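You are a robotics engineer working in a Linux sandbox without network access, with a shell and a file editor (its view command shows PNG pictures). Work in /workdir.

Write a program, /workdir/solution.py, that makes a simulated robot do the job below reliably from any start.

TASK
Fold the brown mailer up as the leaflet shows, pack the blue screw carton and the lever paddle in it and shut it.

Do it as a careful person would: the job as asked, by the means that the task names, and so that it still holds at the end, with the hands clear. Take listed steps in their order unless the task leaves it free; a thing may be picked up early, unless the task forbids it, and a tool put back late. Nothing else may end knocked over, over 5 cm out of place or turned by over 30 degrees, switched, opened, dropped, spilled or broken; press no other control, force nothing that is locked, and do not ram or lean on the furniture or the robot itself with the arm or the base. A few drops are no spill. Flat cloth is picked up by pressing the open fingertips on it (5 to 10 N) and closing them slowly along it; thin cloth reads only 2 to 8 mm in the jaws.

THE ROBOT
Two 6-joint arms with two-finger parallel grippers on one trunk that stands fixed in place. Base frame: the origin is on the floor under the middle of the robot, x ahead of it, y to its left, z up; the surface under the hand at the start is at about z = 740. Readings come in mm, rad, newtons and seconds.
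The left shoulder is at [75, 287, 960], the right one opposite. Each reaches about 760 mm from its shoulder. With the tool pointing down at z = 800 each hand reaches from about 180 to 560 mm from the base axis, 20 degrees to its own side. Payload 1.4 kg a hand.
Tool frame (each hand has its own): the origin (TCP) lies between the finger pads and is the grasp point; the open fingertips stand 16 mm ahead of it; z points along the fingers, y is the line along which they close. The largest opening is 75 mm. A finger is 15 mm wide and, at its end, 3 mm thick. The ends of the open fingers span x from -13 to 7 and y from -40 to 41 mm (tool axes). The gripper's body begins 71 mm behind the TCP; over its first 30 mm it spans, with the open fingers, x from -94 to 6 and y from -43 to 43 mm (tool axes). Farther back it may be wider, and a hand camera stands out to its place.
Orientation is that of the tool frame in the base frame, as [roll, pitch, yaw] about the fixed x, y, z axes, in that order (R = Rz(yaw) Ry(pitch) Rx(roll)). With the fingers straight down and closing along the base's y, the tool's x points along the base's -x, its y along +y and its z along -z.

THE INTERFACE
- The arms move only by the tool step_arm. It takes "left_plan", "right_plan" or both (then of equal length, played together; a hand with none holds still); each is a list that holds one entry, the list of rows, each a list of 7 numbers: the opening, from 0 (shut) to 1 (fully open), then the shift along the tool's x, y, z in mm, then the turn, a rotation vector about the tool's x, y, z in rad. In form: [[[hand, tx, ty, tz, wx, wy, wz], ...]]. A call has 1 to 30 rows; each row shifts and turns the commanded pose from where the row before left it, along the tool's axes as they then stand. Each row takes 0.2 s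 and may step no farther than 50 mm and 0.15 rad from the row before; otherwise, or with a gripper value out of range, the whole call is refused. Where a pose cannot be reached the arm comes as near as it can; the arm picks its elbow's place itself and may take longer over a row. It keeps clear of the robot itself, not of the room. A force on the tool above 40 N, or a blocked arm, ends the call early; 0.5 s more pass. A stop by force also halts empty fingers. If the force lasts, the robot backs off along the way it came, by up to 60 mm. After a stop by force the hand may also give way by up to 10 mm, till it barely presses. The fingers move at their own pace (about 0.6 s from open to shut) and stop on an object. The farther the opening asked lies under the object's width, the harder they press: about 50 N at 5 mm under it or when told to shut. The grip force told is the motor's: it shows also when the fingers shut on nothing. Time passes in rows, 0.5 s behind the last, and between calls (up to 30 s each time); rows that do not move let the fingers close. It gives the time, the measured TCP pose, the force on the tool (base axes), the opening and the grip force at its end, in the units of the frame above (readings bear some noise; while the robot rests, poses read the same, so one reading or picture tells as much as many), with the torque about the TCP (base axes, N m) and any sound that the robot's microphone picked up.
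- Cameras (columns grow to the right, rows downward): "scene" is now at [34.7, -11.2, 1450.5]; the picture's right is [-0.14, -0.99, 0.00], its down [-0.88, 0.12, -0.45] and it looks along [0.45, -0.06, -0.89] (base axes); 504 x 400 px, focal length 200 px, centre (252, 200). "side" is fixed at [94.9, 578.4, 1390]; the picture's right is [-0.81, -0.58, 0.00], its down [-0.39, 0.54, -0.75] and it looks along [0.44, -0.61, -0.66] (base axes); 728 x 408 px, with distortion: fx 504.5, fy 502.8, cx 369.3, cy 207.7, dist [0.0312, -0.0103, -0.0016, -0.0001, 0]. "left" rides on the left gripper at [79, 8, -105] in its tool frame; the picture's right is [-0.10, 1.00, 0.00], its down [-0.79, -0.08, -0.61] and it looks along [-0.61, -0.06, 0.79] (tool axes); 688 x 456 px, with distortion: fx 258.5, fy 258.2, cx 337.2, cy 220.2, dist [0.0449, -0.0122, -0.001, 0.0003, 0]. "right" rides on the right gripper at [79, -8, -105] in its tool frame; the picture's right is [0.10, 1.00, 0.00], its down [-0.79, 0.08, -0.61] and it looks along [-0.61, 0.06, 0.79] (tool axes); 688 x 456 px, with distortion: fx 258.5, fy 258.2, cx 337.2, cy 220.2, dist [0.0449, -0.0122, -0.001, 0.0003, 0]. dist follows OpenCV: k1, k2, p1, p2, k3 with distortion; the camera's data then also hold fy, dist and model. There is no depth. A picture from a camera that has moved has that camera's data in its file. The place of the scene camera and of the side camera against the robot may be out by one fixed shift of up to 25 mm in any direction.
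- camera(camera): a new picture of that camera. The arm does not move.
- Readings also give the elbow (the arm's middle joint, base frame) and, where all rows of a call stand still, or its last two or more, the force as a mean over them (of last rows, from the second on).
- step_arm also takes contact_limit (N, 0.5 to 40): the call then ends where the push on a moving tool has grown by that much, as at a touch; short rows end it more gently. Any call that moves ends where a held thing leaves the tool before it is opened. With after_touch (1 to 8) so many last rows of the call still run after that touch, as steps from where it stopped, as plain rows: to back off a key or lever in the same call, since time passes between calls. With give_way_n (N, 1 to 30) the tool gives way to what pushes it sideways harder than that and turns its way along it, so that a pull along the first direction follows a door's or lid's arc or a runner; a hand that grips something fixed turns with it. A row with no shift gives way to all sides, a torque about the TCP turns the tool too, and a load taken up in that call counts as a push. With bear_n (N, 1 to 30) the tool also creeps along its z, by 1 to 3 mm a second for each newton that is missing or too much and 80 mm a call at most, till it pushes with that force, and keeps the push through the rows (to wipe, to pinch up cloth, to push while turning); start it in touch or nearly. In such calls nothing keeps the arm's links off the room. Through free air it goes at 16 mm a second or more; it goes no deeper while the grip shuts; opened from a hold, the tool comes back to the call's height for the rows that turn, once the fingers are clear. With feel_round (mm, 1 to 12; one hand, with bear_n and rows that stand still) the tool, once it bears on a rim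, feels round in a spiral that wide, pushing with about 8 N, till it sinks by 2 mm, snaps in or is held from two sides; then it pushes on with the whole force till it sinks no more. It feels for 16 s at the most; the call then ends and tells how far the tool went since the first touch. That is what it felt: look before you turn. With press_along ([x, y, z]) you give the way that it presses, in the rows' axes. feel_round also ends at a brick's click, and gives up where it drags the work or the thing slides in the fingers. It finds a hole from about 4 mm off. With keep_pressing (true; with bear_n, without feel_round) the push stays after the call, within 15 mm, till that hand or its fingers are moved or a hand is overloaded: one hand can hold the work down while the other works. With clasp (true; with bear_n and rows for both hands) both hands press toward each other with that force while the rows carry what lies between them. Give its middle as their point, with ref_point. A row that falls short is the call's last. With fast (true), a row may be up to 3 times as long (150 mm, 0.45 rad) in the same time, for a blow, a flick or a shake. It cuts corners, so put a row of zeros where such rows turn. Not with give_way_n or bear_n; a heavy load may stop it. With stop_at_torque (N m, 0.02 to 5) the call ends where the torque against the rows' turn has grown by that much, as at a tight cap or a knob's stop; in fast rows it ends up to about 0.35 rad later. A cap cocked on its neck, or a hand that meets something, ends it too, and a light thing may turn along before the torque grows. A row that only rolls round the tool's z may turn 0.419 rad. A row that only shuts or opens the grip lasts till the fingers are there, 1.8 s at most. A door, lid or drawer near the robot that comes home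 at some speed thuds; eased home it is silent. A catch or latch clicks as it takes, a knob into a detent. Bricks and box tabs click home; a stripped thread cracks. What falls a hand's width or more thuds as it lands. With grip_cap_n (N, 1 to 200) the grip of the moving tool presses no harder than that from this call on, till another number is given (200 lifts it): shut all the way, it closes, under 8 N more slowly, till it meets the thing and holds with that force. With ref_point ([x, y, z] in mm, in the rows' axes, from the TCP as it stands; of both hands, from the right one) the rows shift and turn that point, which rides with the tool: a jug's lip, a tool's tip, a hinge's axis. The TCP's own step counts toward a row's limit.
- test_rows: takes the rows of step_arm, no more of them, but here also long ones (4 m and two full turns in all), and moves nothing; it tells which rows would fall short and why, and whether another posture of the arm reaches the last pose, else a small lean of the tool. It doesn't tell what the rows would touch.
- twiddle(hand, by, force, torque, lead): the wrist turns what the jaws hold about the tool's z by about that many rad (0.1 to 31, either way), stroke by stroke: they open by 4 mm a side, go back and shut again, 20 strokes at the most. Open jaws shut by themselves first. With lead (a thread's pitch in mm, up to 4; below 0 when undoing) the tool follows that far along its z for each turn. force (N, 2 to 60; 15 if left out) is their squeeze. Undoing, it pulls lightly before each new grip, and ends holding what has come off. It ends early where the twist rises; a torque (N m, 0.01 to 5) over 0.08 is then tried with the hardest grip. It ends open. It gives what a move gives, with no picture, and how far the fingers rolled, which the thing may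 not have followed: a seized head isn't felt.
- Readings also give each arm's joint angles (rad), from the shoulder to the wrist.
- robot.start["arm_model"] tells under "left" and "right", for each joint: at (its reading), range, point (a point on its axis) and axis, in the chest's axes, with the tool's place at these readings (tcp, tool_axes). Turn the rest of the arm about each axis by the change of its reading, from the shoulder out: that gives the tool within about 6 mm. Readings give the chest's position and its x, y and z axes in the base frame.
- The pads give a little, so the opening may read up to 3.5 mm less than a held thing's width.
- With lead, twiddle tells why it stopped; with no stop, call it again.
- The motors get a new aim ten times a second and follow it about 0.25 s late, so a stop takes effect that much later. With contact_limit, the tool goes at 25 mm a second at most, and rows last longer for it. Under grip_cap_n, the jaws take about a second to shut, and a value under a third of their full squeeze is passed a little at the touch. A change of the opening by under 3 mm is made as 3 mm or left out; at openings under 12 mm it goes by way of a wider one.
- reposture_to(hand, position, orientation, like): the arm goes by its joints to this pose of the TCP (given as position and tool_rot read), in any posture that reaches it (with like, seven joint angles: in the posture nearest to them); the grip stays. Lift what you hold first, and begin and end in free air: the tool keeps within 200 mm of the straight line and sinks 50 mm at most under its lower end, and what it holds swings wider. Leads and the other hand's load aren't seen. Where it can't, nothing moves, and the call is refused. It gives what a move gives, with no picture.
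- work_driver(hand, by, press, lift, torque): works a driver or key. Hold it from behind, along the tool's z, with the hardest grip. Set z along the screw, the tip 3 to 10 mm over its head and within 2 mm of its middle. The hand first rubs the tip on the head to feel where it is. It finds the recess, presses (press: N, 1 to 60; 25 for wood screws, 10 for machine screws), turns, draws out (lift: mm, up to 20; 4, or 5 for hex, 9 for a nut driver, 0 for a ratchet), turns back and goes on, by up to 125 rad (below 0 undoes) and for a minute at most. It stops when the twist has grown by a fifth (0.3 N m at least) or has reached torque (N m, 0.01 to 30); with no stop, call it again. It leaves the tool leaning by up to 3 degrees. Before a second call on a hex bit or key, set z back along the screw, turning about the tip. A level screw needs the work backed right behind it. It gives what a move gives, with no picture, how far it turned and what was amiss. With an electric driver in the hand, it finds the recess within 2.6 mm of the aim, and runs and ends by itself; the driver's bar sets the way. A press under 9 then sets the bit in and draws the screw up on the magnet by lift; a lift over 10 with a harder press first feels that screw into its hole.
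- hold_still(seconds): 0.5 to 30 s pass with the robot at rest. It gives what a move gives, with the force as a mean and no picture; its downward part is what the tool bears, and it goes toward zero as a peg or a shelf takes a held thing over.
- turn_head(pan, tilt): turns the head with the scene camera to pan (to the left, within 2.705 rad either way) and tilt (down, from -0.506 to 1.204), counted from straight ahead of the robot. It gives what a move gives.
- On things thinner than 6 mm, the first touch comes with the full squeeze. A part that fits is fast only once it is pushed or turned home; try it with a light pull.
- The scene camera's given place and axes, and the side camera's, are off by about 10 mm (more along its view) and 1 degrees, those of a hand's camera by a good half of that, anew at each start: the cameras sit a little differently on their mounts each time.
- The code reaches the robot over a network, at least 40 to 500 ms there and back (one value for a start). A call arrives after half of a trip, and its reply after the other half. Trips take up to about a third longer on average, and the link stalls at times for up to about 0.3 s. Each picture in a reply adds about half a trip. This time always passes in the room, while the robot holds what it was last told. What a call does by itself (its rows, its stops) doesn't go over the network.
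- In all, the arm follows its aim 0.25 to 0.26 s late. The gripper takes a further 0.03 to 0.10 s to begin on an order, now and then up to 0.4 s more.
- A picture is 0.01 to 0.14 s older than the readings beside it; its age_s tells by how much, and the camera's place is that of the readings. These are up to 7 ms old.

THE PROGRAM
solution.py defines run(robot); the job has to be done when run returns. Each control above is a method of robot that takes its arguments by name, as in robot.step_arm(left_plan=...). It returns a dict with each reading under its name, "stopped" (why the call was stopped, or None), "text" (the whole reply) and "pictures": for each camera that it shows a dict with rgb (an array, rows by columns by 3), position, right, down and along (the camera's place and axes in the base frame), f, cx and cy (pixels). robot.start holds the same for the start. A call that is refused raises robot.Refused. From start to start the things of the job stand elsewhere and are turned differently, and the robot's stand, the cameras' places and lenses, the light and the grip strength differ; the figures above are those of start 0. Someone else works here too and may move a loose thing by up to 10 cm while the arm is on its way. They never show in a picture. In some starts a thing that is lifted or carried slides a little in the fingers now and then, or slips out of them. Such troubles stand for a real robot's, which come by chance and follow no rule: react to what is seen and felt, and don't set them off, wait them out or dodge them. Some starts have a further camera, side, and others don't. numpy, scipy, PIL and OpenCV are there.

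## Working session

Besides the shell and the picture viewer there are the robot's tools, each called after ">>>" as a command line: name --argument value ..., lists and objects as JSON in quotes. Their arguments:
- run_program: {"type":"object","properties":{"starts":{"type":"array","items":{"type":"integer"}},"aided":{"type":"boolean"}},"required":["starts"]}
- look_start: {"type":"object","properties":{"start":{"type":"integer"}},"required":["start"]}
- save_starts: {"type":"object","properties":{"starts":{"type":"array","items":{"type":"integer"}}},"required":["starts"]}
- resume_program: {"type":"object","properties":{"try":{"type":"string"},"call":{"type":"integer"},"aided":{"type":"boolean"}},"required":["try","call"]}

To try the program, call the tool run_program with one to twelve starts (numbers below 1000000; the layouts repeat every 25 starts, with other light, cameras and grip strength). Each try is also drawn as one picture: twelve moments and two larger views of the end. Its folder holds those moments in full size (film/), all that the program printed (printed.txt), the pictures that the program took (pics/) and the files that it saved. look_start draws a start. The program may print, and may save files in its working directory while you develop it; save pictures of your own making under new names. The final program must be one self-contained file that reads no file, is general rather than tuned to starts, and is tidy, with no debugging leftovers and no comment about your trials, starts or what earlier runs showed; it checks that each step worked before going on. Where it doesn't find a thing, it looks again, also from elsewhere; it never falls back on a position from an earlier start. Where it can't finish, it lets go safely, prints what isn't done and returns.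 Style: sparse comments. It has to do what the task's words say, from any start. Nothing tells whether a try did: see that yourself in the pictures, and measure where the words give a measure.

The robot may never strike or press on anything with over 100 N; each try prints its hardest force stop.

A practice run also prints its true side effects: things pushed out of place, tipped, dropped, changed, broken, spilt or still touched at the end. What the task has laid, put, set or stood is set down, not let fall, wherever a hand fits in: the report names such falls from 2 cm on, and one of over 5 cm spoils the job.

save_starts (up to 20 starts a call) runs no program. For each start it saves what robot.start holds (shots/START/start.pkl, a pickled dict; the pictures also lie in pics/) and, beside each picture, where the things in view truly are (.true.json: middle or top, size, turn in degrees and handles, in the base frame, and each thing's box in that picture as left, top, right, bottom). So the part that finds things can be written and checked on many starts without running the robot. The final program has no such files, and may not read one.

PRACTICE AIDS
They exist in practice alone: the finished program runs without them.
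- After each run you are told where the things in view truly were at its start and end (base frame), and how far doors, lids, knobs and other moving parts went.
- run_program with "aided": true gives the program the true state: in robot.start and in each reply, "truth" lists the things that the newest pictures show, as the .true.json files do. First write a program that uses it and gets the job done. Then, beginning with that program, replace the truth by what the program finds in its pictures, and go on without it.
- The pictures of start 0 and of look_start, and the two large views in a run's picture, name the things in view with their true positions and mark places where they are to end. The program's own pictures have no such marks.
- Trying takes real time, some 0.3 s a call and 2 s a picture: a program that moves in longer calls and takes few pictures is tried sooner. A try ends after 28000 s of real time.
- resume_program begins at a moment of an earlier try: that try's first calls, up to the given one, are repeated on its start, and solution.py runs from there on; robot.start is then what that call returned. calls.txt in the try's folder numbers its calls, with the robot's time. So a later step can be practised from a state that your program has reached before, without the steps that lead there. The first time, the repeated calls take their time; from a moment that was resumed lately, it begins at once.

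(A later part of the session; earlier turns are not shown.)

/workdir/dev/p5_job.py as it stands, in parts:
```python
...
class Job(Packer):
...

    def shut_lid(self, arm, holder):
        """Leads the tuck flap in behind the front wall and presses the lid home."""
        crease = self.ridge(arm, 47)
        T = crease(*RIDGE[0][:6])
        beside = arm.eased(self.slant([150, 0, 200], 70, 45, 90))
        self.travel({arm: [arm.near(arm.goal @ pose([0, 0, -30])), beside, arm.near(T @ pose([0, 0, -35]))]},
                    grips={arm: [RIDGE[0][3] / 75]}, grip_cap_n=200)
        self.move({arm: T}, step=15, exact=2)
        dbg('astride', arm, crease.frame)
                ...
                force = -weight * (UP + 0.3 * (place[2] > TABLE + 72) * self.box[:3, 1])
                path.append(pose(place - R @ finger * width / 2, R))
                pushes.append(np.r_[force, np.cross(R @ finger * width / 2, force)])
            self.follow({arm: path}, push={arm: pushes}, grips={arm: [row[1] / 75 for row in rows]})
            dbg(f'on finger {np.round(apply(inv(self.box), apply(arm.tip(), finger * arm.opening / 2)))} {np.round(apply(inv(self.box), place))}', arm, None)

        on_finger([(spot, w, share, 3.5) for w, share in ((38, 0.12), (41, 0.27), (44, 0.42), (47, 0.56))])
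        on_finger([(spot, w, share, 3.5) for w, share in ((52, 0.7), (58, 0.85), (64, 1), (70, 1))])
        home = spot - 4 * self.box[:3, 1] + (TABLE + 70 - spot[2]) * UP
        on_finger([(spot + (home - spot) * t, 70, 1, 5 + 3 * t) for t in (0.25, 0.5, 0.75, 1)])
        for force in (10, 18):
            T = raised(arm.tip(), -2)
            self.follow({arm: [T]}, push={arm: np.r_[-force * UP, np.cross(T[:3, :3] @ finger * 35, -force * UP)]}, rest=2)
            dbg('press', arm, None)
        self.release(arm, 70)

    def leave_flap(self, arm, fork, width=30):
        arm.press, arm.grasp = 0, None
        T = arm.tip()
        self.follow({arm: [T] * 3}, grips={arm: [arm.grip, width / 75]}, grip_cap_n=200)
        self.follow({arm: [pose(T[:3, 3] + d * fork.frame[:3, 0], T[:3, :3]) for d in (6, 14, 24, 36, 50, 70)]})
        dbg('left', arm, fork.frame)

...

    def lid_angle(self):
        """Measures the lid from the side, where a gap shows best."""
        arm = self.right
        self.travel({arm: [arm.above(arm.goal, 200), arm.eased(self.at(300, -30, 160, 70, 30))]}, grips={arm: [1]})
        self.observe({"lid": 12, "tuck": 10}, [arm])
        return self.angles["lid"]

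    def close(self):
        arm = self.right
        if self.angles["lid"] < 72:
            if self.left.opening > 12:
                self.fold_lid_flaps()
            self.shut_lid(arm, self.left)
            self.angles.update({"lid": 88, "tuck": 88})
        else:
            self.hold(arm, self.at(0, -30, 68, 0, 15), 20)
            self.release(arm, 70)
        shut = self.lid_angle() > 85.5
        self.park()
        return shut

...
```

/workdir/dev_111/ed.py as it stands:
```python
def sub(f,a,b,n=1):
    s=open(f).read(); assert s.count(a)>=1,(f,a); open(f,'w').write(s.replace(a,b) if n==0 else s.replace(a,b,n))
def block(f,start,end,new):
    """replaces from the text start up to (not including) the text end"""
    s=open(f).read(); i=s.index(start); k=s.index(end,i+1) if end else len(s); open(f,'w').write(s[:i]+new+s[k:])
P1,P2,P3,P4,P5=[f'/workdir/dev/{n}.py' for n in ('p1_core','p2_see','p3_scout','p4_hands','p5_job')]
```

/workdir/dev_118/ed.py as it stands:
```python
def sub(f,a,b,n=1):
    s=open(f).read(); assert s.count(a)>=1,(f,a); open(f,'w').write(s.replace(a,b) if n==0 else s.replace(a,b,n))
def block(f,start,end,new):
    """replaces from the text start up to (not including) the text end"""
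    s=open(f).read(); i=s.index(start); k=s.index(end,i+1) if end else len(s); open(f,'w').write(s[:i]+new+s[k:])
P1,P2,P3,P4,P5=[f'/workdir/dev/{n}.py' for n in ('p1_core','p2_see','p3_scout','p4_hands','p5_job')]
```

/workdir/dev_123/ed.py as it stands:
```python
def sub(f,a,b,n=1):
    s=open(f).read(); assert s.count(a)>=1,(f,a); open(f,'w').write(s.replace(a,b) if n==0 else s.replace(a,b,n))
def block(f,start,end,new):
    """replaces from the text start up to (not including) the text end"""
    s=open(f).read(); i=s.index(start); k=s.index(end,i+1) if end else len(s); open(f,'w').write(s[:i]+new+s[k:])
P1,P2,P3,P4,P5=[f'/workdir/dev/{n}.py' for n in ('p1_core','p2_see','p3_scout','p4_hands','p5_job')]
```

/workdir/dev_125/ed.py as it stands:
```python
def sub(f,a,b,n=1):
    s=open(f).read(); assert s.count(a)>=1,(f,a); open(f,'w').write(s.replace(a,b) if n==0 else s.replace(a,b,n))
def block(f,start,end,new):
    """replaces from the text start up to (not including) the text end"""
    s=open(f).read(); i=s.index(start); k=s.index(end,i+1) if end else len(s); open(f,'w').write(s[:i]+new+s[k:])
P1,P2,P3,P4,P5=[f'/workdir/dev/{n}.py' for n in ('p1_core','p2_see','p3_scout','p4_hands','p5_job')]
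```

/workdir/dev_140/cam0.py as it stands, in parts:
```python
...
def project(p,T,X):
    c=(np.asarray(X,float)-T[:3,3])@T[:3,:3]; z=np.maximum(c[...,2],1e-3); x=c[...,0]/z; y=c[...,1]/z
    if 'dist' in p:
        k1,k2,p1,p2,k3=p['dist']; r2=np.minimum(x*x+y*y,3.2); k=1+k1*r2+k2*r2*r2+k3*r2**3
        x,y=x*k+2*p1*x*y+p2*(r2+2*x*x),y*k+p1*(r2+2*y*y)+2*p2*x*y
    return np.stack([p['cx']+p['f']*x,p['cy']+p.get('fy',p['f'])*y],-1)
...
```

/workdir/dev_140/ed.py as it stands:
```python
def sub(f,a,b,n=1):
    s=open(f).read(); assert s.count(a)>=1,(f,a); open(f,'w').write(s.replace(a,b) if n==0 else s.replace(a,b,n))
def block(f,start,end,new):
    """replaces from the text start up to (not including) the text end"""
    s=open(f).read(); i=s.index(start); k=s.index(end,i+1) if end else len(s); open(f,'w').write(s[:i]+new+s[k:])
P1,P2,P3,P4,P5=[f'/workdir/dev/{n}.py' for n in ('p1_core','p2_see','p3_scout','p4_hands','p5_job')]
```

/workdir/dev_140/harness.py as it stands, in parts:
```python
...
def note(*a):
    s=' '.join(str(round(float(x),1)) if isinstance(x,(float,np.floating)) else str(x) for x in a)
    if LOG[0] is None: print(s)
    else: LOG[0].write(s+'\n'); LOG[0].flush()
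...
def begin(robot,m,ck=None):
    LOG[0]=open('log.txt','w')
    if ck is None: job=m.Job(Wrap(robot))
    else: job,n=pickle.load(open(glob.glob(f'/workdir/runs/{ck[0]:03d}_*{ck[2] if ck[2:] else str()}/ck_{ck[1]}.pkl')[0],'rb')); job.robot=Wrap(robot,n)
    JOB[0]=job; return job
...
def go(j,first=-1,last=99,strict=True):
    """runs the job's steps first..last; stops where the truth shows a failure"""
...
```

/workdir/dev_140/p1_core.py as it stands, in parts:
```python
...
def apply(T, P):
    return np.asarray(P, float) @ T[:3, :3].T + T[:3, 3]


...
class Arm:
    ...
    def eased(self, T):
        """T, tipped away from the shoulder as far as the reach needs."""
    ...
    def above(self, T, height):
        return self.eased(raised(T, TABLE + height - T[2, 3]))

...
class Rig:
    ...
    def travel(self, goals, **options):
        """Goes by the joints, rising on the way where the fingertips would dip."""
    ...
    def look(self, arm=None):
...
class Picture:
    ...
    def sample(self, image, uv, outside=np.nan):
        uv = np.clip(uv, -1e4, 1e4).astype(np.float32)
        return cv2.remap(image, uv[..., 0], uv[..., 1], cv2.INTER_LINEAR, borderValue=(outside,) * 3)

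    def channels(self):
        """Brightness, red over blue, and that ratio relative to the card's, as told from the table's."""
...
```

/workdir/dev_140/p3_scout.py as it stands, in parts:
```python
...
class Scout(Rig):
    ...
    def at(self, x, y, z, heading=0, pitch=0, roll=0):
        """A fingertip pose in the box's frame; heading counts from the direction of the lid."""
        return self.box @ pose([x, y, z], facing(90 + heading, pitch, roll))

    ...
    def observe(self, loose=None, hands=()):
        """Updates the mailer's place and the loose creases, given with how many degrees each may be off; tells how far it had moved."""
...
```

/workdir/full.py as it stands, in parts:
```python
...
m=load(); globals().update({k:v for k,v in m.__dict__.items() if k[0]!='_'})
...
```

```bash
cd /workdir && cp -r dev dev_146 && cd dev && python - <<'E'
from ed import *
sub(P5,'''    def lid_angle(self):
        """Measures the lid from the side, where a gap shows best."""
        arm = self.right
        self.travel({arm: [arm.above(arm.goal, 200), arm.eased(self.at(300, -30, 160, 70, 30))]}, grips={arm: [1]})
        self.observe({"lid": 12, "tuck": 10}, [arm])
        return self.angles["lid"]
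''','''    def lid_flush(self):
        """Looks from the side, where a lid that is not home leaves a dark wedge over the rim."""
        arm = self.right
        self.travel({arm: [arm.above(arm.goal, 200), arm.eased(self.at(300, -30, 160, 70, 30))]}, grips={arm: [1]})
        self.observe({"lid": 12, "tuck": 10}, [arm])
        picture, strip = self.look(arm), apply(self.box, np.mgrid[85:86, -44:-8:2, 48:82].T[:, :, 0])
        light = picture.sample(picture.channels()[0], picture.project(strip)).mean(1)
        note('wedge', self.angles["lid"], 100 * (np.maximum.accumulate(light) - light).max() / light[0])
        return self.angles["lid"] > 84 and (np.maximum.accumulate(light) - light).max() < 0.3 * light[0]
''')
sub(P5,'shut = self.lid_angle() > 85.5','shut = self.lid_flush()')
E
cd .. && cat exp.py mres.py; cat patch_a.py | head -30; ls -d runs/140_* runs/14[3-5]_*; grep -h "== shut" runs/140_*/log.txt
```

```text
"""exp.py PATCHFILE RUN_START:CALL:STEPS ... : a resume stub with a patch applied"""
import sys,os
os.system('python mres.py '+' '.join(sys.argv[2:]))
s=open('/workdir/solution.py').read().replace('@guard',open(sys.argv[1]).read()+'\n@guard')
open('/workdir/solution.py','w').write(s)
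"""mres.py RUN_START:CALL:FIRST[-LAST] ... : a stub that resumes any of these moments (told apart by the robot's time)"""
import sys,re
table={}
for a in sys.argv[1:]:
    rs,call,steps=a.split(':'); r,s=rs.split('_'); lo,hi=(steps.split('-')+['99'])[:2]
    L=open(f'/workdir/runs/{int(r):03d}_start{s}/log.txt').read()
    t=float(re.search(rf'^== .* call {call} t ([\d.]+)',L,re.M)[1]); table[t]=((int(r),int(call),f'start{s}'),float(lo),float(hi))
src=open('/workdir/full.py').read().replace("j=begin(robot,m); go(j)",f"T={table}; ck,lo,hi=T[min(T,key=lambda t:abs(t-robot.start['time_s']))]; j=begin(robot,m,ck); go(j,lo,hi)")
open('/workdir/solution.py','w').write(src); print(table)
def roll_side(self, arm):
    s = -arm.side
    fork = m.Fork(arm, self.hinge(("outer", s)), s)
    start = fork(*m.SCOOP[0][:6])
    self.travel({arm: m.raised(start, 85)}, grips={arm: [0]})
    self.move({arm: start}, step=15, free=False)
    self.trace([fork], m.SCOOP)
    dbg('open', arm, fork.frame)
    last = m.SCOOP[-1]
    for st in [(18, 80, -42, 64, 40, 25, -1.7, 0.3)] + m.TOPPLE[:1] + [(-14, 86, -40, 62, 44, 28, -2, -0.6)] + m.TOPPLE[1:2]:
        self.trace([fork], [last, st]); last = st
        self.robot.camera(camera="left")
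        dbg(f'at {st[:2]}', arm, fork.frame)
    raise SystemExit
m.Sides.roll_side = roll_side
runs/140_start156
runs/140_start157
runs/140_start158
runs/140_start159
runs/140_start160
runs/140_start161
runs/140_start162
runs/140_start163
runs/140_start164
runs/140_start165
runs/140_start166
runs/140_start167
runs/143_start161
runs/144_start162
runs/145_start158
== shut the lid call 480 t 926.9
== shut the lid call 461 t 806.0
== shut the lid call 526 t 902.2
== shut the lid call 470 t 1039.9
== shut the lid call 486 t 837.8
== shut the lid call 451 t 788.4
== shut the lid call 473 t 944.8
== shut the lid call 520 t 885.4
== shut the lid call 465 t 901.5
== shut the lid call 485 t 833.0
== shut the lid call 472 t 871.1
== shut the lid call 490 t 918.1
```

```bash
cd /workdir && cat full.py; ls dev; sed -n 1,200p dev/harness.py
```

```text
import sys; sys.path.insert(0,'/workdir/dev')
from harness import *
m=load(); globals().update({k:v for k,v in m.__dict__.items() if k[0]!='_'})
@guard
def run(robot):
    j=begin(robot,m); go(j)
__pycache__
an1.py
an10.py
an11.py
an12.py
an13.py
an14.py
an15.py
an16.py
an17.py
an2.py
an20.py
an21.py
an22.py
an3.py
an4.py
an5.py
an6.py
an7.py
an8.py
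an9.py
base0.py
cam0.py
coll.py
coll0.py
coll1.py
coll2.py
coll_actual.pkl
coll_open.pkl
ed.py
expA.py
fit0.py
harness.py
items.py
old_job.txt
ov.py
p1_core.py
p2_see.py
p3_scout.py
p4_hands.py
p5_job.py
plan.py
reach.py
reach2.py
reach3.py
reach4.py
reach5.py
run_part.py
sheetv.py
t1.py
views.py
"""dev only: builds the program from its parts, adds checkpoints, logging and debug pictures"""
import os, sys, pickle, types, glob, time, traceback
import numpy as np
np.set_printoptions(precision=1,suppress=True,linewidth=220)
def load():
    m=types.ModuleType('prog'); sys.modules['prog']=m; m.note=note; m.dbg=dbg; m.mark=mark; m.DRY=DRY; m.report=report; m.shot=shot
    for f in sorted(glob.glob('/workdir/dev/p[0-9]_*.py')): exec(compile(open(f).read(),f,'exec'),m.__dict__)
    return m
LOG=[None]
def note(*a):
    s=' '.join(str(round(float(x),1)) if isinstance(x,(float,np.floating)) else str(x) for x in a)
    if LOG[0] is None: print(s)
    else: LOG[0].write(s+'\n'); LOG[0].flush()
class Wrap:
    def __init__(s,robot,n=0): s.r=robot; s.n=n; s.start=robot.start; s.Refused=robot.Refused; s.truth=robot.start.get('truth'); s.last=__import__('collections').defaultdict(int,robot.start); s.T={}
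    def __getattr__(s,k):
        f=getattr(s.r,k)
        def g(**kw):
            prev=s.last; t=time.time(); r=f(**kw); s.n+=1; a=s.T.setdefault(k,[0,0,0]); a[0]+=1; a[1]+=time.time()-t; a[2]+=r.get('time_s',s.last.get('time_s',0))-s.last.get('time_s',0); TIMES.update(s.T)
            if r.get('truth'): s.truth=r['truth']; KNOW.update({t['name']:t for t in r['truth']})
            if 'time_s' in r: s.last=r
            for key in r:
                if key not in KNOWN and key!='stops so far' and not key.startswith('stopped') and not key.startswith(('left_','right_')) and 'joints allow' not in key: note('  [',s.n,key,':',r[key],']')
            if r.get('stopped'): note('  [',s.n,'STOPPED',r['stopped'][:70],'forces before',prev['left_contact_force'],prev['right_contact_force'],'after',r['left_contact_force'],r['right_contact_force'],']')
            return r
        return g
KNOWN={'stopped','text','time_s','chest position','chest axes','head pan, tilt','truth','pictures','taken'}
def short(n): return n.replace('brown mailer ','').replace('right ','R').replace('left ','L').replace(' wall','').replace('front ear','fe').replace('back ear','be').replace('lid wing','wing')
def state(job,tag='',cams=('scene',)):
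    """takes pictures (so the truth is fresh) and logs the true angles"""
    if DRY[0]: return {}
    T={t['name']:t for t in job.robot.truth or []} if not cams else {}
    for c in cams:
        p=job.look({'left':job.left,'right':job.right}.get(c)); SHOTS.append((f'{job.robot.n} {tag}',p.rgb,c))
        for t in job.robot.truth or []: T[t['name']]=t
        KNOW.update({t['name']:t for t in job.robot.truth or []})
        pickle.dump(([p],dict(KNOW),job.box,dict(job.angles),None,getattr(job,'gauge',None),set(job.slack)),open(f'obs_{job.robot.n}.pkl','wb'))
    m=T.get('brown mailer',{})
    D=sys.modules['prog'].inv(job.box)@true_box(job) if m else np.eye(4)
    return f"#{job.robot.n} {tag} | box {D[0,3]:.0f} {D[1,3]:.0f} {sys.modules['prog'].yaw_of(D):.0f}"+(f" tilt {m.get('tilt')}" if m.get('tilt') else '')+' | '+line()
SHOTS=[]; KNOW={}; TIMES={}
def sheet():
    import cv2
    if not SHOTS: return
    ims=[]
    for tag,rgb,c in SHOTS:
        rgb=np.asarray(rgb)
        if c=='scene': rgb=rgb[90:290,110:394]
        elif c!='side': rgb=rgb[60:340,130:544]
        im=cv2.resize(rgb,(560,380),interpolation=cv2.INTER_CUBIC); im=(255*(im/255.)**0.8).astype(np.uint8)
        cv2.putText(im,tag,(5,20),0,0.6,(255,255,0),2); ims.append(im)
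    for k in range(0,len(ims),12):
        P=ims[k:k+12]; P+=[P[0]*0]*(-len(P)%3)
        cv2.imwrite(f'sheet{k//12}.jpg',np.vstack([np.hstack(P[i:i+3]) for i in range(0,len(P),3)])[:,:,::-1],[1,88])
def mark(job,name):
    if DRY[0]: return
    w=job.robot; job.robot=None
    pickle.dump((job,w.n),open(f'ck_{w.n}.pkl','wb')); job.robot=w
    note('==',name,'call',w.n,'t',w.last.get('time_s'))
def begin(robot,m,ck=None):
    LOG[0]=open('log.txt','w')
    if ck is None: job=m.Job(Wrap(robot))
    else: job,n=pickle.load(open(glob.glob(f'/workdir/runs/{ck[0]:03d}_*{ck[2] if ck[2:] else str()}/ck_{ck[1]}.pkl')[0],'rb')); job.robot=Wrap(robot,n)
    JOB[0]=job; return job
JOB=[None]
def guard(f):
    def run(robot):
        t=time.time()
        try: f(robot)
        except Exception: note(traceback.format_exc()[-900:])
        finally: sheet(); JOB[0] and mark(JOB[0],'end'); note('real s',time.time()-t,{k:np.round(v) for k,v in TIMES.items()})
    return run
DRY=[False]; ROWS=[0]; TRACE=[]

def dbg(tag,arm=None,frame=None,cams=()):
    """logs true angles and the arm's tip (and tilt) in a frame"""
    j=JOB[0]; m=sys.modules['prog']
    if DRY[0]: return
    T=state(j,tag,cams)
    if arm is not None:
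        F=m.inv(j.box if frame is None else frame); P=F@arm.tip(); G=F@arm.goal; r=lambda v:' '.join(f'{x:.0f}' for x in v)
        T+=f" | tip {r(P[:3,3])} off {r(P[:3,3]-G[:3,3])} F {r(F[:3,:3]@(np.linalg.solve(arm.jacobian(arm.q,m.TIP)[1].T,arm.lag()*m.STIFFNESS*1000))[:3])} o{arm.opening:.0f} g{j.robot.last[arm.name+'_grip_force']:.0f}"
    note(T)
def true(name,default=0):
    return next((t['now'] for n,t in KNOW.items() if short(n)==name),default)
KEY={'front':'front wall','back':'back wall','lid':'lid','tuck':'tuck flap'}
for s_,w_ in ((1,'right'),(-1,'left')):
    KEY.update({('front ear',s_):w_+' front ear',('back ear',s_):w_+' back ear',('wing',s_):w_+' lid wing',('outer',s_):w_+' outer wall',('rim',s_):w_+' wall top',('inner',s_):w_+' inner wall'})
def true_box(job):
    m=sys.modules['prog']; b=KNOW['brown mailer']; return getattr(job,'gauge',np.eye(4))@m.flat(*b['centre'][:2],b['yaw'])
def gauge(job):
    m=sys.modules['prog']
    if 'brown mailer' in KNOW:
        job.gauge=np.eye(4); job.gauge=job.box@m.inv(true_box(job)); note('gauge',job.box[:2,3]-KNOW['brown mailer']['centre'][:2],m.yaw_of(job.gauge),'edge',job.edge)
def report(job,pictures,fit,loose):
    m=sys.modules['prog']; n=job.robot.n
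    for p in pictures: p.cache=p.small=None
    pickle.dump((pictures,dict(KNOW),job.box,dict(job.angles),loose,getattr(job,'gauge',None),set(job.slack)),open(f'obs_{n}.pkl','wb'))
    SHOTS.append((f'{n} obs',pictures[0].rgb,'scene'))
    if 'brown mailer' not in KNOW: return note(f'#{n} obs',fit.box[:2,3],m.yaw_of(fit.box),'share',int(fit.share*100),{k:round(fit.angles[k]) for k in loose or ()})
    D=m.inv(true_box(job))@fit.box; M=m.inv(job.box)@fit.box
    note(f'#{n} obs err',D[:2,3],m.yaw_of(D),'moved',M[:2,3],m.yaw_of(M),'share',int(fit.share*100),' '.join(f"{short(KEY[k])}:{fit.angles[k]:.0f}/{true(short(KEY[k])):.0f}" for k in loose or ()),'|',line())
def line():
    return ' '.join(f"{short(n)}={t['now']:.0f}" for n,t in sorted(KNOW.items()) if 'now' in t and abs(t['now'])>1.5 and abs(t['now']-LASTLINE.get(n,0))>1.5 and not LASTLINE.update({n:t['now']}))
LASTLINE={}
def shot(job,arm):
    if DRY[0]: return
    p=job.look(arm); SHOTS.append((f'{job.robot.n} shot',p.rgb,arm.name)); pickle.dump(([p],dict(KNOW),job.box,dict(job.angles),None,getattr(job,'gauge',None),set(job.slack)),open(f'obs_{job.robot.n}.pkl','wb'))
WANT={2:{'front':24},4:{'tuck flap':10},5:{'back':66},6:{'front':70},8:{'Lbe':60,'Lfe':60},9:{'Rbe':60,'Rfe':60},10:{'Rwall top':74},11:{'Lwall top':74},14:{'Lwing':95,'Rwing':95}}
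SHOW={2:['front'],3:['front'],4:['tuck flap'],5:['back','lid'],6:['front','back'],7:['front','back'],8:['Lbe','Lfe','back','front'],9:['Rbe','Rfe','back','front'],10:['Rwall top','Rinner','Router'],11:['Lwall top','Linner','Louter','Rwall top'],14:['Lwing','Rwing','tuck flap','lid'],15:['lid','tuck flap','Lwing','Rwing']}
def go(j,first=-1,last=99,strict=True):
    """runs the job's steps first..last; stops where the truth shows a failure"""
    if first<0: j.ensure(*j.steps()[0]); j.ensure(*j.steps()[1]); gauge(j); mark(j,'cal')
    for k,step in enumerate(j.steps()[2:],-4):
        k=k if k>1 else (k+4)/5
        if first<=k<=last:
            note('STEP',k); j.ensure(*step)
            note('END',f"{k}@{j.robot.last['time_s']:.0f}",*[f'{true(n):.0f}' for n in SHOW.get(k,())])
            for n,v in WANT.get(k,{}).items():
                if strict and KNOW and true(n)<v: return note('ABORT',n,true(n))
```

```bash
cd /workdir && cat > patch_ajar.py <<'E'
src=open('/workdir/dev/p5_job.py').read()
a=src.index('    def shut_lid('); b=src.index('    def leave_flap(')
import textwrap
body=textwrap.dedent(src[a:b]).replace('for force in (10, 18):','for force in ():').replace('TABLE + 70 - spot[2]','TABLE + H[0] - spot[2]').replace('5 + 3 * t','3')
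m.H=[80]
exec(body,m.__dict__); m.Job.shut_lid=m.shut_lid
E
python - <<'E'
s=open('/workdir/full.py').read().replace('@guard',open('/workdir/patch_ajar.py').read()+'\n@guard').replace("j=begin(robot,m); go(j)","m.H[0]=80+int(robot.start['left_position'][0]*10)%4*4; j=begin(robot,m); note('H',m.H); go(j)")
open('/workdir/solution.py','w').write(s)
E
python -c "import solution; print('ok')"
```

```text
ok
```

>>> run_program --starts '[203,194,201,193]' --aided true

```text
start 203: the program ran to its end; ended at 934 s after 540 calls; force stops 0; side effects: none; picture: runs/147_start203/film.png
truly, at the start (base frame, mm): brown mailer middle [449.0, -89.0, 741.0], turned -79.0 degrees; blue screw carton middle [570.0, 259.0, 750.0], turned 81.0 degrees; brown mailer inside top [453.0, -88.0, 743.0], turned -79.0 degrees; lever paddle middle [362.0, -327.0, 748.0], turned 29.0 degrees; brown mailer right front ear middle [384.0, -218.0, 741.0], turned to -0.0 degrees (shut 90.0, open 0.0); brown mailer right outer wall middle [472.0, -213.0, 741.0], turned to -0.0 degrees (shut 90.0, open 0.0); brown mailer right wall top middle [478.0, -248.0, 741.0], turned to 0.0 degrees (shut 90.0, open 0.0); brown mailer front wall middle [361.0, -105.0, 741.0], turned to 0.0 degrees (shut 90.0, open 0.0); brown mailer right inner wall middle [485.0, -283.0, 741.0], turned to 0.0 degrees (shut 90.0, open 0.0); brown mailer right back ear middle [556.0, -186.0, 741.0], turned to 0.0 degrees (shut 90.0, open 0.0); brown mailer left front ear middle [341.0, 8.0, 741.0], turned to -0.0 degrees (shut 90.0, open 0.0); brown mailer back wall middle [536.0, -73.0, 741.0], turned to -0.0 degrees (shut 90.0, open 0.0); brown mailer left outer wall middle [425.0, 35.0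, 741.0], turned to -0.0 degrees (shut 90.0, open 0.0); brown mailer right lid wing middle [642.0, -161.0, 741.0], turned to 0.0 degrees (shut 90.0, open 0.0); brown mailer left wall top middle [419.0, 70.0, 741.0], turned to 0.0 degrees (shut 90.0, open 0.0); brown mailer left back ear middle [514.0, 40.0, 741.0], turned to 0.0 degrees (shut 90.0, open 0.0)
truly, at the end (base frame, mm): brown mailer middle [475.0, -2.0, 741.0], turned -83.0 degrees; blue screw carton middle [466.0, 36.0, 753.0], turned 9.0 degrees; brown mailer inside top [479.0, -1.0, 743.0], turned -83.0 degrees; lever paddle middle [481.0, -37.0, 751.0], turned -8.0 degrees; brown mailer left wall top middle [465.0, 88.0, 807.0], turned to 90.0 degrees (shut 90.0, open 0.0); brown mailer left front ear middle [433.0, 84.0, 773.0], turned to 89.5 degrees (shut 90.0, open 0.0); brown mailer left outer wall middle [465.0, 91.0, 774.0], turned to 89.6 degrees (shut 90.0, open 0.0); brown mailer right front ear middle [454.0, -95.0, 773.0], turned to 89.5 degrees (shut 90.0, open 0.0)
truly, parts that move: brown mailer right front ear turns from 90 (shut) to 0 (open) degrees: -0 at the start, -62.4 to 156.7 on the way, 89.5 at the end; brown mailer right outer wall turns from 90 (shut) to 0 (open) degrees: -0 at the start, -0.1 to 90.4 on the way, 89.6 at the end; brown mailer right wall top turns from 90 (shut) to 0 (open) degrees: 0 at the start, 0 to 91 on the way, 89.6 at the end; brown mailer front wall turns from 90 (shut) to 0 (open) degrees: 0 at the start, 0 to 158.1 on the way, 89.4 at the end; brown mailer right inner wall turns from 90 (shut) to 0 (open) degrees: 0 at the start, 0 to 108.8 on the way, 89.8 at the end; brown mailer right back ear turns from 90 (shut) to 0 (open) degrees: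 0 at the start, -27.9 to 167.9 on the way, 89.5 at the end; brown mailer left front ear turns from 90 (shut) to 0 (open) degrees: -0 at the start, -68.3 to 153.1 on the way, 89.5 at the end; brown mailer back wall turns from 90 (shut) to 0 (open) degrees: -0 at the start, -0 to 147 on the way, 91 at the end

start 194: the program ran to its end; ended at 995 s after 585 calls; force stops 1, the hardest at 40 N; side effects: none; picture: runs/147_start194/film.png
truly, at the start (base frame, mm): brown mailer middle [338.0, -75.0, 741.0], turned -67.0 degrees; blue screw carton middle [257.0, 211.0, 750.0], turned -113.0 degrees; brown mailer inside top [342.0, -73.0, 743.0], turned -67.0 degrees; lever paddle middle [513.0, -335.0, 748.0], turned -167.0 degrees; brown mailer left wall top middle [274.0, 74.0, 741.0], turned to 0.0 degrees (shut 90.0, open 0.0); brown mailer right wall top middle [403.0, -223.0, 741.0], turned to 0.0 degrees (shut 90.0, open 0.0); brown mailer left outer wall middle [288.0, 41.0, 741.0], turned to -0.0 degrees (shut 90.0, open 0.0); brown mailer right outer wall middle [388.0, -190.0, 741.0], turned to -0.0 degrees (shut 90.0, open 0.0); brown mailer left inner wall middle [260.0, 106.0, 741.0], turned to 0.0 degrees (shut 90.0, open 0.0); brown mailer right inner wall middle [417.0, -255.0, 741.0], turned to 0.0 degrees (shut 90.0, open 0.0); brown mailer right front ear middle [304.0, -215.0, 741.0], turned to -0.0 degrees (shut 90.0, open 0.0); brown mailer left front ear middle [212.0, -4.0, 741.0], turned to -0.0 degrees (shut 90.0, open 0.0); brown mailer left back ear middle [373.0, 66.0, 741.0], turned to 0.0 degrees (shut 90.0, open 0.0); brown mailer right back ear middle [464.0, -145.0, 741.0], turned to 0.0 degrees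 (shut 90.0, open 0.0); brown mailer front wall middle [257.0, -110.0, 741.0], turned to 0.0 degrees (shut 90.0, open 0.0); brown mailer back wall middle [420.0, -39.0, 741.0], turned to -0.0 degrees (shut 90.0, open 0.0)
truly, at the end (base frame, mm): brown mailer middle [485.0, -5.0, 741.0], turned -85.0 degrees; blue screw carton middle [480.0, 24.0, 753.0], turned 3.0 degrees; brown mailer inside top [489.0, -5.0, 743.0], turned -85.0 degrees; lever paddle middle [485.0, -45.0, 751.0], turned -175.0 degrees; brown mailer right wall top middle [493.0, -95.0, 807.0], turned to 87.8 degrees (shut 90.0, open 0.0)
truly, parts that move: brown mailer left wall top turns from 90 (shut) to 0 (open) degrees: 0 at the start, -0.4 to 90.4 on the way, 89.5 at the end; brown mailer right wall top turns from 90 (shut) to 0 (open) degrees: 0 at the start, 0 to 90.3 on the way, 87.8 at the end; brown mailer left outer wall turns from 90 (shut) to 0 (open) degrees: -0 at the start, -0.3 to 90.7 on the way, 89.6 at the end; brown mailer right outer wall turns from 90 (shut) to 0 (open) degrees: -0 at the start, -0.1 to 90.4 on the way, 89.6 at the end; brown mailer left inner wall turns from 90 (shut) to 0 (open) degrees: 0 at the start, -0.3 to 118.4 on the way, 89.9 at the end; brown mailer right inner wall turns from 90 (shut) to 0 (open) degrees: 0 at the start, -0.1 to 111.5 on the way, 91.5 at the end; brown mailer right front ear turns from 90 (shut) to 0 (open) degrees: -0 at the start, -59.7 to 153.6 on the way, 81.9 at the end; brown mailer left front ear turns from 90 (shut) to 0 (open) degrees: -0 at the start, -67.4 to 156.1 on the way, 89.5 at the end
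Trouble while trying to pack the lever paddle: the jaws missed the lever paddle
Trouble while trying to pack the lever paddle: the hand has lost its load

start 201: the program ran to its end; ended at 1005 s after 525 calls; force stops 1, the hardest at 40 N; side effects: none; picture: runs/147_start201/film.png
truly, at the start (base frame, mm): brown mailer middle [423.0, -30.0, 741.0], turned -71.0 degrees; blue screw carton middle [521.0, 347.0, 750.0], turned 57.0 degrees; brown mailer inside top [427.0, -29.0, 743.0], turned -71.0 degrees; lever paddle middle [348.0, -388.0, 748.0], turned -156.0 degrees; brown mailer right front ear middle [379.0, -168.0, 741.0], turned to -0.0 degrees (shut 90.0, open 0.0); brown mailer front wall middle [340.0, -60.0, 741.0], turned to 0.0 degrees (shut 90.0, open 0.0); brown mailer right outer wall middle [465.0, -149.0, 741.0], turned to -0.0 degrees (shut 90.0, open 0.0); brown mailer right wall top middle [477.0, -183.0, 741.0], turned to 0.0 degrees (shut 90.0, open 0.0); brown mailer left front ear middle [303.0, 49.0, 741.0], turned to -0.0 degrees (shut 90.0, open 0.0); brown mailer right inner wall middle [489.0, -216.0, 741.0], turned to 0.0 degrees (shut 90.0, open 0.0); brown mailer right back ear middle [544.0, -110.0, 741.0], turned to 0.0 degrees (shut 90.0, open 0.0); brown mailer left outer wall middle [382.0, 89.0, 741.0], turned to -0.0 degrees (shut 90.0, open 0.0); brown mailer back wall middle [508.0, -1.0, 741.0], turned to -0.0 degrees (shut 90.0, open 0.0); brown mailer left wall top middle [370.0, 122.0, 741.0], turned to 0.0 degrees (shut 90.0, open 0.0); brown mailer left inner wall middle [358.0, 156.0, 741.0], turned to 0.0 degrees (shut 90.0, open 0.0); brown mailer left back ear middle [468.0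, 107.0, 741.0], turned to 0.0 degrees (shut 90.0, open 0.0)
truly, at the end (base frame, mm): brown mailer middle [473.0, 0.0, 741.0], turned -84.0 degrees; blue screw carton middle [472.0, 36.0, 753.0], turned 3.0 degrees; brown mailer inside top [477.0, 0.0, 743.0], turned -84.0 degrees; lever paddle middle [485.0, -37.0, 751.0], turned -176.0 degrees; brown mailer left wall top middle [464.0, 90.0, 807.0], turned to 89.6 degrees (shut 90.0, open 0.0); brown mailer right front ear middle [450.0, -93.0, 773.0], turned to 89.5 degrees (shut 90.0, open 0.0)
truly, parts that move: brown mailer right front ear turns from 90 (shut) to 0 (open) degrees: -0 at the start, -61.8 to 153.8 on the way, 89.5 at the end; brown mailer front wall turns from 90 (shut) to 0 (open) degrees: 0 at the start, 0 to 158.1 on the way, 89.2 at the end; brown mailer right outer wall turns from 90 (shut) to 0 (open) degrees: -0 at the start, -0.1 to 90.4 on the way, 89.6 at the end; brown mailer right wall top turns from 90 (shut) to 0 (open) degrees: 0 at the start, 0 to 90.8 on the way, 89.2 at the end; brown mailer left front ear turns from 90 (shut) to 0 (open) degrees: -0 at the start, -68.4 to 149.7 on the way, 89.5 at the end; brown mailer right inner wall turns from 90 (shut) to 0 (open) degrees: 0 at the start, -0.1 to 111.8 on the way, 90.1 at the end; brown mailer right back ear turns from 90 (shut) to 0 (open) degrees: 0 at the start, -35 to 167.2 on the way, 89.5 at the end; brown mailer left outer wall turns from 90 (shut) to 0 (open) degrees: -0 at the start, -0.2 to 90.5 on the way, 89.6 at the end

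start 193: the program ran to its end; ended at 1075 s after 549 calls; force stops 1, the hardest at 40 N; side effects: none; picture: runs/147_start193/film.png
truly, at the start (base frame, mm): brown mailer middle [464.0, 69.0, 741.0], turned -78.0 degrees; blue screw carton middle [563.0, 434.0, 750.0], turned 68.0 degrees; brown mailer inside top [468.0, 70.0, 743.0], turned -78.0 degrees; lever paddle middle [475.0, -303.0, 748.0], turned -13.0 degrees; brown mailer right front ear middle [401.0, -61.0, 741.0], turned to -0.0 degrees (shut 90.0, open 0.0); brown mailer front wall middle [377.0, 51.0, 741.0], turned to 0.0 degrees (shut 90.0, open 0.0); brown mailer right outer wall middle [489.0, -54.0, 741.0], turned to -0.0 degrees (shut 90.0, open 0.0); brown mailer right wall top middle [497.0, -89.0, 741.0], turned to 0.0 degrees (shut 90.0, open 0.0); brown mailer right inner wall middle [504.0, -124.0, 741.0], turned to 0.0 degrees (shut 90.0, open 0.0); brown mailer left front ear middle [355.0, 164.0, 741.0], turned to -0.0 degrees (shut 90.0, open 0.0); brown mailer right back ear middle [573.0, -26.0, 741.0], turned to 0.0 degrees (shut 90.0, open 0.0); brown mailer back wall middle [551.0, 87.0, 741.0], turned to -0.0 degrees (shut 90.0, open 0.0); brown mailer left outer wall middle [439.0, 193.0, 741.0], turned to -0.0 degrees (shut 90.0, open 0.0); brown mailer left inner wall middle [424.0, 262.0, 741.0], turned to 0.0 degrees (shut 90.0, open 0.0); brown mailer left wall top middle [431.0, 228.0, 741.0], turned to 0.0 degrees (shut 90.0, open 0.0); brown mailer right lid wing middle [658.0, 1.0, 741.0], turned to 0.0 degrees (shut 90.0, open 0.0)
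truly, at the end (base frame, mm): brown mailer middle [474.0, -4.0, 741.0], turned -88.0 degrees; blue screw carton middle [471.0, 34.0, 753.0], turned -3.0 degrees; brown mailer inside top [478.0, -4.0, 743.0], turned -88.0 degrees; lever paddle middle [477.0, -42.0, 751.0], turned -6.0 degrees; brown mailer right front ear middle [445.0, -95.0, 773.0], turned to 89.5 degrees (shut 90.0, open 0.0)
truly, parts that move: brown mailer right front ear turns from 90 (shut) to 0 (open) degrees: -0 at the start, -62 to 156.1 on the way, 89.5 at the end; brown mailer front wall turns from 90 (shut) to 0 (open) degrees: 0 at the start, 0 to 158 on the way, 89.4 at the end; brown mailer right outer wall turns from 90 (shut) to 0 (open) degrees: -0 at the start, -0.1 to 90.4 on the way, 89.6 at the end; brown mailer right wall top turns from 90 (shut) to 0 (open) degrees: 0 at the start, -0.2 to 90.7 on the way, 89.3 at the end; brown mailer right inner wall turns from 90 (shut) to 0 (open) degrees: 0 at the start, 0 to 115.5 on the way, 90.1 at the end; brown mailer left front ear turns from 90 (shut) to 0 (open) degrees: -0 at the start, -68.2 to 153.7 on the way, 89.5 at the end; brown mailer right back ear turns from 90 (shut) to 0 (open) degrees: 0 at the start, -30.1 to 169.7 on the way, 89.5 at the end; brown mailer back wall turns from 90 (shut) to 0 (open) degrees: -0 at the start, -0 to 147.6 on the way, 91 at the end
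```

```bash
cd /workdir && cp solution_146.py solution.py && for s in 203 194 201 193; do echo "#### $s"; head -1 runs/147_start$s/log.txt; sed -n '/STEP 15/,$p' runs/147_start$s/log.txt | grep -v "astride\|ridge\|real s" | cut -c1-150; done
```

```text
#### 203
H [92]
STEP 15
== shut the lid call 509 t 871.2
#515 lowered 26 | box -2 9 5 | lid=67 tuck flap=111 | tip -63 -7 90 off -5 -0 -5 F 2 -2 -11 o6 g21
#517 left | box -16 15 10 | Lwing=103 lid=65 tuck flap=105 | tip 54 -5 13 off 3 -4 6 F 0 -6 -5 o18 g0
#518 holder gone | box -16 15 10 |  | tip 31 -12 93 off 1 7 6 F 3 -4 -0 o38 g0
#519 entered | box -16 14 10 | front=91 lid=74 tuck flap=103 | tip 30 -20 81 off -0 2 5 F 2 -1 -11 o38 g0
#520 on finger [ 31. -12.  85.] [29. -5. 93.] | box -13 5 6 | front=90 lid=78 tuck flap=100 | tip 31 -34 77 off 2 -7 -7 F -9 14 -1 o47 g1
#521 on finger [ 30. -16.  80.] [29. -5. 93.] | box -12 3 5 | lid=80 tuck flap=98 | tip 31 -51 78 off 1 -11 -12 F 4 -7 2 o70 g1
#522 on finger [ 31. -17.  80.] [29. -9. 92.] | box -11 2 5 |  | tip 32 -52 78 off 2 -8 -11 F 7 -13 1 o70 g0
#526 obs err [-0.8 -0. ] 0.5 moved [-9.6  0.3] 5.9 share 88 lid:84/83 tuck flap:89/96 | lid=83 tuck flap=96
wedge 84.2 102.8
== shut the lid call 528 t 914.0
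#538 obs err [-0.6 -0.2] 0.0 moved [ 0.2 -0.2] -0.4 share 96 lid:92/91 tuck flap:84/88 | lid=91 tuck flap=88
wedge 92.5 10.2
END 15@934 91 88 103 103
== end call 540 t 934.1
#### 194
H [92]
STEP 15
== shut the lid call 552 t 935.6
#560 lowered 26 | box -0 10 6 | lid=64 tuck flap=110 | tip -57 -7 93 off 1 0 -2 F 1 -5 -12 o5 g21
#562 left | box -7 17 9 | Lwing=103 lid=63 tuck flap=106 | tip 45 -4 5 off 0 -1 1 F 5 -6 -8 o17 g0
#563 holder gone | box -7 17 9 |  | tip 32 -11 95 off 2 8 9 F 5 -5 -0 o38 g0
#564 entered | box -7 16 8 | front=91 lid=74 tuck flap=103 | tip 32 -20 80 off 2 1 4 F 2 -0 -11 o38 g0
#565 on finger [ 32. -16.  82.] [31. -6. 92.] | box -3 9 5 | lid=81 tuck flap=98 | tip 33 -39 74 off 1 -11 -10 F -10 16 -2 o47 g0
#566 on finger [ 33. -17.  78.] [31. -6. 92.] | box -2 7 5 | lid=83 | tip 33 -52 76 off 2 -11 -13 F 2 -2 4 o70 g0
#567 on finger [ 35. -22.  78.] [ 31. -10.  92.] | box -1 7 5 |  | tip 36 -57 76 off 4 -12 -12 F 9 -14 2 o70 g0
#571 obs err [ 1.8 -0.7] -0.9 moved [0.7 6.7] 4.5 share 92 lid:85/83 tuck flap:88/96 | tuck flap=96
wedge 85.0 106.2
== shut the lid call 573 t 975.1
#583 obs err [ 1.6 -0.4] 0.4 moved [-0.2  0.2] 0.3 share 90 lid:88/91 tuck flap:88/88 | front=89 lid=91 tuck flap=88
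wedge 88.0 8.8
END 15@995 91 88 103 103
== end call 585 t 995.0
#### 201
H [80]
STEP 15
== shut the lid call 493 t 935.8
#500 lowered 26 | box -4 9 5 | lid=66 | tip -64 -7 90 off -5 -0 -4 F 6 -3 -18 o5 g20
#502 left | box -6 18 8 | Lwing=103 tuck flap=105 | tip 58 -5 9 off 7 -3 2 F -5 -4 2 o17 g0
#503 holder gone | box -6 18 8 |  | tip 29 -12 92 off -1 7 5 F 7 -7 0 o38 g0
#504 entered | box -5 15 7 | front=91 lid=74 tuck flap=103 | tip 31 -20 80 off 1 1 4 F 1 -2 -11 o37 g0
#505 on finger [ 32. -16.  83.] [31. -6. 92.] | box -1 8 4 | front=89 lid=78 tuck flap=99 | tip 32 -38 76 off 1 -10 -8 F -8 12 -2 o47 g0
#506 on finger [ 30. -18.  81.] [31. -6. 92.] | box 0 7 4 | lid=80 | tip 30 -53 79 off -1 -12 -10 F 5 -7 1 o70 g0
#507 on finger [ 31. -19.  74.] [ 31. -10.  80.] | box 0 7 4 | lid=85 tuck flap=94 | tip 32 -54 71 off 1 -9 -5 F -2 2 -7 o70 g0
#511 obs err [-0.2 -0.9] -0.4 moved [-0.1  6.2] 3.8 share 83 lid:88/87 tuck flap:88/92 | lid=87 tuck flap=92
wedge 87.7 80.8
== shut the lid call 513 t 982.6
#523 obs err [-0.2 -1.3] -0.4 moved [ 0.  -0.4] 0.0 share 80 lid:87/91 tuck flap:89/88 | lid=91 tuck flap=88
wedge 87.3 8.2
END 15@1005 91 88 103 103
== end call 525 t 1005.1
#### 193
H [88]
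STEP 15
== shut the lid call 516 t 1005.9
  [ 521 STOPPED stopped in row 6 (right hand): the held thing left the tool; the comma forces before [-1.1, 1.4, 9.4] [0.2, 2.7, 5.4] after [-0.2, 0.8
#524 lowered 26 | box -1 13 5 | lid=66 | tip -60 -6 93 off -2 2 -2 F 2 -3 -10 o5 g20
#526 left | box -5 21 8 | Lwing=103 tuck flap=105 | tip 51 -4 3 off 3 -2 -1 F -0 -6 -0 o17 g0
#527 holder gone | box -5 21 8 |  | tip 34 -10 91 off 4 10 4 F 6 -7 2 o38 g0
#528 entered | box -4 14 5 | front=91 lid=73 tuck flap=103 | tip 33 -24 79 off 3 -2 3 F -3 4 -13 o38 g0
#529 on finger [ 34. -15.  84.] [33. -9. 91.] | box -2 8 2 | lid=77 tuck flap=100 | tip 34 -37 77 off 1 -6 -6 F -9 14 -2 o48 g1
#530 on finger [ 34. -15.  81.] [33. -9. 91.] | box -1 6 2 | lid=80 tuck flap=99 | tip 34 -50 78 off 1 -5 -9 F 7 -11 1 o70 g0
#531 on finger [ 37. -18.  81.] [ 33. -13.  88.] | box -1 6 2 |  | tip 37 -53 79 off 3 -4 -6 F 11 -18 -1 o70 g0
#535 obs err [-0.2 -0.5] 0.1 moved [-0.9  5.3] 2.1 share 96 lid:81/80 tuck flap:92/98 | 
wedge 81.3 88.6
== shut the lid call 537 t 1051.4
#547 obs err [ 0.2 -0.3] 0.0 moved [0.4 0.2] -0.0 share 98 lid:88/91 tuck flap:89/88 | lid=91 tuck flap=88
wedge 87.6 6.9
END 15@1074 91 88 103 103
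== end call 549 t 1074.5
```

```bash
cd /workdir && sed -n '/STEP 9/,/STEP 11/p' runs/147_start194/log.txt | cut -c1-170
```

```text
STEP 9
== fold the right ears call 221 t 419.1
#229 obs err [0.8 0.8] -0.1 moved [-0.   0.1] 0.0 share 71 back:67/68 lid:-20/-21 | 
#231 start | box -1 -1 0 |  | tip 25 16 -57 off -1 1 2 F -0 -4 -12 o0 g43
#232 end | box -1 -1 0 | back=78 Rbe=90 | tip 4 18 31 off -2 -9 6 F -3 6 18 o0 g44
#234 start | box -1 -1 0 | Rbe=44 | tip 53 25 9 off -3 -3 3 F -1 -5 -1 o0 g44
#235 end | box -1 -1 0 | back=65 Rbe=171 | tip -36 27 3 off -9 12 -8 F -6 -3 -8 o0 g44
#237 back | box -1 -1 0 | Rbe=90 | tip 48 72 38 off -2 5 -7 F 6 2 15 o0 g43
#238 obs err [0.8 0.8] -0.1 moved [-0. -0.] 0.0 share 79 back:65/65 Rbe:91/90 | 
#241 start | box -1 -1 0 |  | tip 119 -78 40 off 0 -1 -2 F -1 2 7 o54 g0
#242 caught | box -1 -2 0 | front=86 Rfe=10 | tip 129 -55 39 off 3 -0 -3 F 0 15 -2 o4 g0
#243 turned | box -1 -2 0 | front=81 Rfe=154 | tip 53 -48 41 off 3 0 -3 F 6 -7 7 o5 g8
  [ 244 STOPPED stopped in row 5 (right hand): the held thing left the tool; the comma forces before [0.8, -0.6, 20.8] [6.9, 6.0, 0.5] after [0.6, 0.0, 2.8] [0.1, -0.1, 0
#250 pinched front ear | box -1 -2 0 | front=87 Rfe=96 | tip 86 -21 42 off 0 -4 -1 F -9 13 -2 o3 g14
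#255 obs err [1.  0.7] -0.7 moved [ 0.3 -1.2] -0.6 share 83 back:66/65 lid:-22/-21 Rbe:90/90 | Rfe=82
END 9@490 90 82 65 87
STEP 10
== roll the right side call 255 t 490.2
#264 obs err [0.9 0.8] -0.7 moved [-0.1  0.1] 0.0 share 75  | 
lift 14 25
plant right [  5.3 -11.   -3.4]
plant right [ 0.4 -1.1 -3.3]
squeeze -2.5 73.3
#280 stroke | box -1 -1 1 | Rinner=21 Rwall top=12 | tip 27 2 20 off -5 2 0 F -13 8 -28 o70 g8
squeeze -2.5 70.9
#283 stroke | box -1 -1 1 | Rinner=37 Rwall top=2 | tip 28 1 21 off -3 1 0 F -16 11 -28 o67 g14
#286 obs err [1.  0.8] -0.7 moved [0.1 0. ] -0.1 share 75 Rinner:12/13 | Rinner=13
#290 pinched ear | box 0 -1 1 |  | tip -90 42 38 off -0 -0 -4 F 2 7 -3 o3 g15
#291 righted | box 2 -10 5 | back=92 Lbe=85 | tip -92 9 28 off -2 -15 -2 F -4 -6 -4 o3 g14
#296 obs err [1.  0.4] -0.9 moved [ 3.4 -9.1] 3.8 share 72 back:93/92 | 
#299 pinched ear | box -1 -0 1 |  | tip 91 -34 32 off 1 -4 -4 F -1 -1 -4 o3 g14
#300 righted | box 0 2 2 | front=92 | tip 91 -27 30 off 1 -3 0 F -7 16 -5 o3 g13
#303 obs err [1.3 0.9] -0.4 moved [1.2 2.5] 1.5 share 48  | 
#307 over | box -1 -1 0 | Rinner=47 Router=90 Rwall top=31 | tip -21 31 75 off -3 1 5 F -9 13 -8 o52 g1
#308 in | box -1 -1 0 | front=86 Rinner=104 | tip -20 30 28 off -4 -3 3 F -8 12 -16 o49 g0
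#309 press 12 3 0 -21 lean -21 | box -1 -1 0 | Rinner=102 Rwall top=34 | tip -18 28 26 off 1 -3 -0 F -10 7 -24 o49 g0
#310 press 18 8 0 -18 lean -19 | box -1 -1 0 | Rinner=73 Rwall top=65 | tip -20 27 22 off -4 -1 -1 F -13 7 -24 o49 g1
#311 press 20 12 0 -15 lean -16 | box -1 -1 0 | Rwall top=68 | tip -20 28 22 off -1 0 3 F -21 12 -29 o50 g4
#312 press 20 12 0 -14 lean -13 | box -1 -1 0 |  | tip -18 29 21 off 3 1 2 F -22 11 -29 o50 g6
#315 pinched side wall | box -2 -3 1 | back=87 Rinner=111 Rwall top=69 | tip 90 26 22 off -0 -5 -5 F 9 -8 7 o9 g33
#316 press 8 0 0 None lean -0 | box -2 -3 1 |  | tip -4 25 19 off -1 -2 1 F 1 3 -17 o9 g33
#317 press 16 2 2 None lean 0 | box -2 -3 1 |  | tip -3 24 18 off 1 -1 1 F 2 1 -24 o9 g33
#318 press 23 5 3 None lean 1 | box -2 -3 1 |  | tip -0 21 12 off 3 -3 -3 F 1 1 -29 o9 g33
  [ 319 STOPPED stopped in row 2 (right hand): the force on the tool passed its limit  forces before [3.8, -2.5, -3.0] [-6.2, -1.8, 27.3] after [0.5, 0.2, -0.8] [-2.9, -1
#322 pinched side wall | box -3 1 0 | back=82 Lbe=77 | tip 87 32 22 off -3 1 1 F -6 9 -5 o8 g58
#323 press 8 0 0 None lean -0 | box -3 2 0 |  | tip -6 31 17 off 0 -2 -0 F -4 7 -16 o9 g5
#324 press 16 2 2 None lean 0 | box -3 2 0 |  | tip -5 30 16 off 1 -1 1 F -0 2 -25 o9 g5
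#325 press 23 5 3 None lean 1 | box -3 2 0 | Rinner=105 Rwall top=75 | tip -2 25 10 off 3 -5 -4 F -2 2 -30 o9 g5
#327 pinched side wall | box -3 2 0 |  | tip 88 33 20 off -2 2 -0 F -6 11 -3 o8 g58
#328 press 8 0 0 None lean -0 | box -3 2 0 |  | tip -3 31 17 off 2 -2 0 F -5 9 -17 o9 g6
#329 press 16 2 2 None lean 0 | box -3 2 0 | Rinner=101 Rwall top=79 | tip -2 29 14 off 1 -3 -0 F -2 5 -25 o9 g6
  [ 330 heard : click, click ]
#330 press 23 5 3 None lean -0 | box -3 1 1 | back=87 Rinner=95 Rwall top=86 | tip -2 26 11 off 0 -3 -1 F -3 5 -31 o10 g7
#331 press 23 5 3 None lean 0 | box -3 1 1 | Rinner=91 Rwall top=90 | tip -1 25 8 off 1 -1 -0 F -2 1 -31 o9 g6
#332 press 23 5 3 0 lean 1 | box -2 2 0 |  | tip 0 28 13 off 1 -0 3 F -2 1 -32 o10 g4
#333 ear in | box -2 2 0 | Lbe=104 | tip -78 24 30 off 2 3 3 F 11 8 -4 o18 g0
#337 obs err [0.6 0.3] -0.4 moved [ 9.4 -0. ] 1.1 share 55  | front=88 Lbe=88
END 10@623 89 90 90
STEP 11
```

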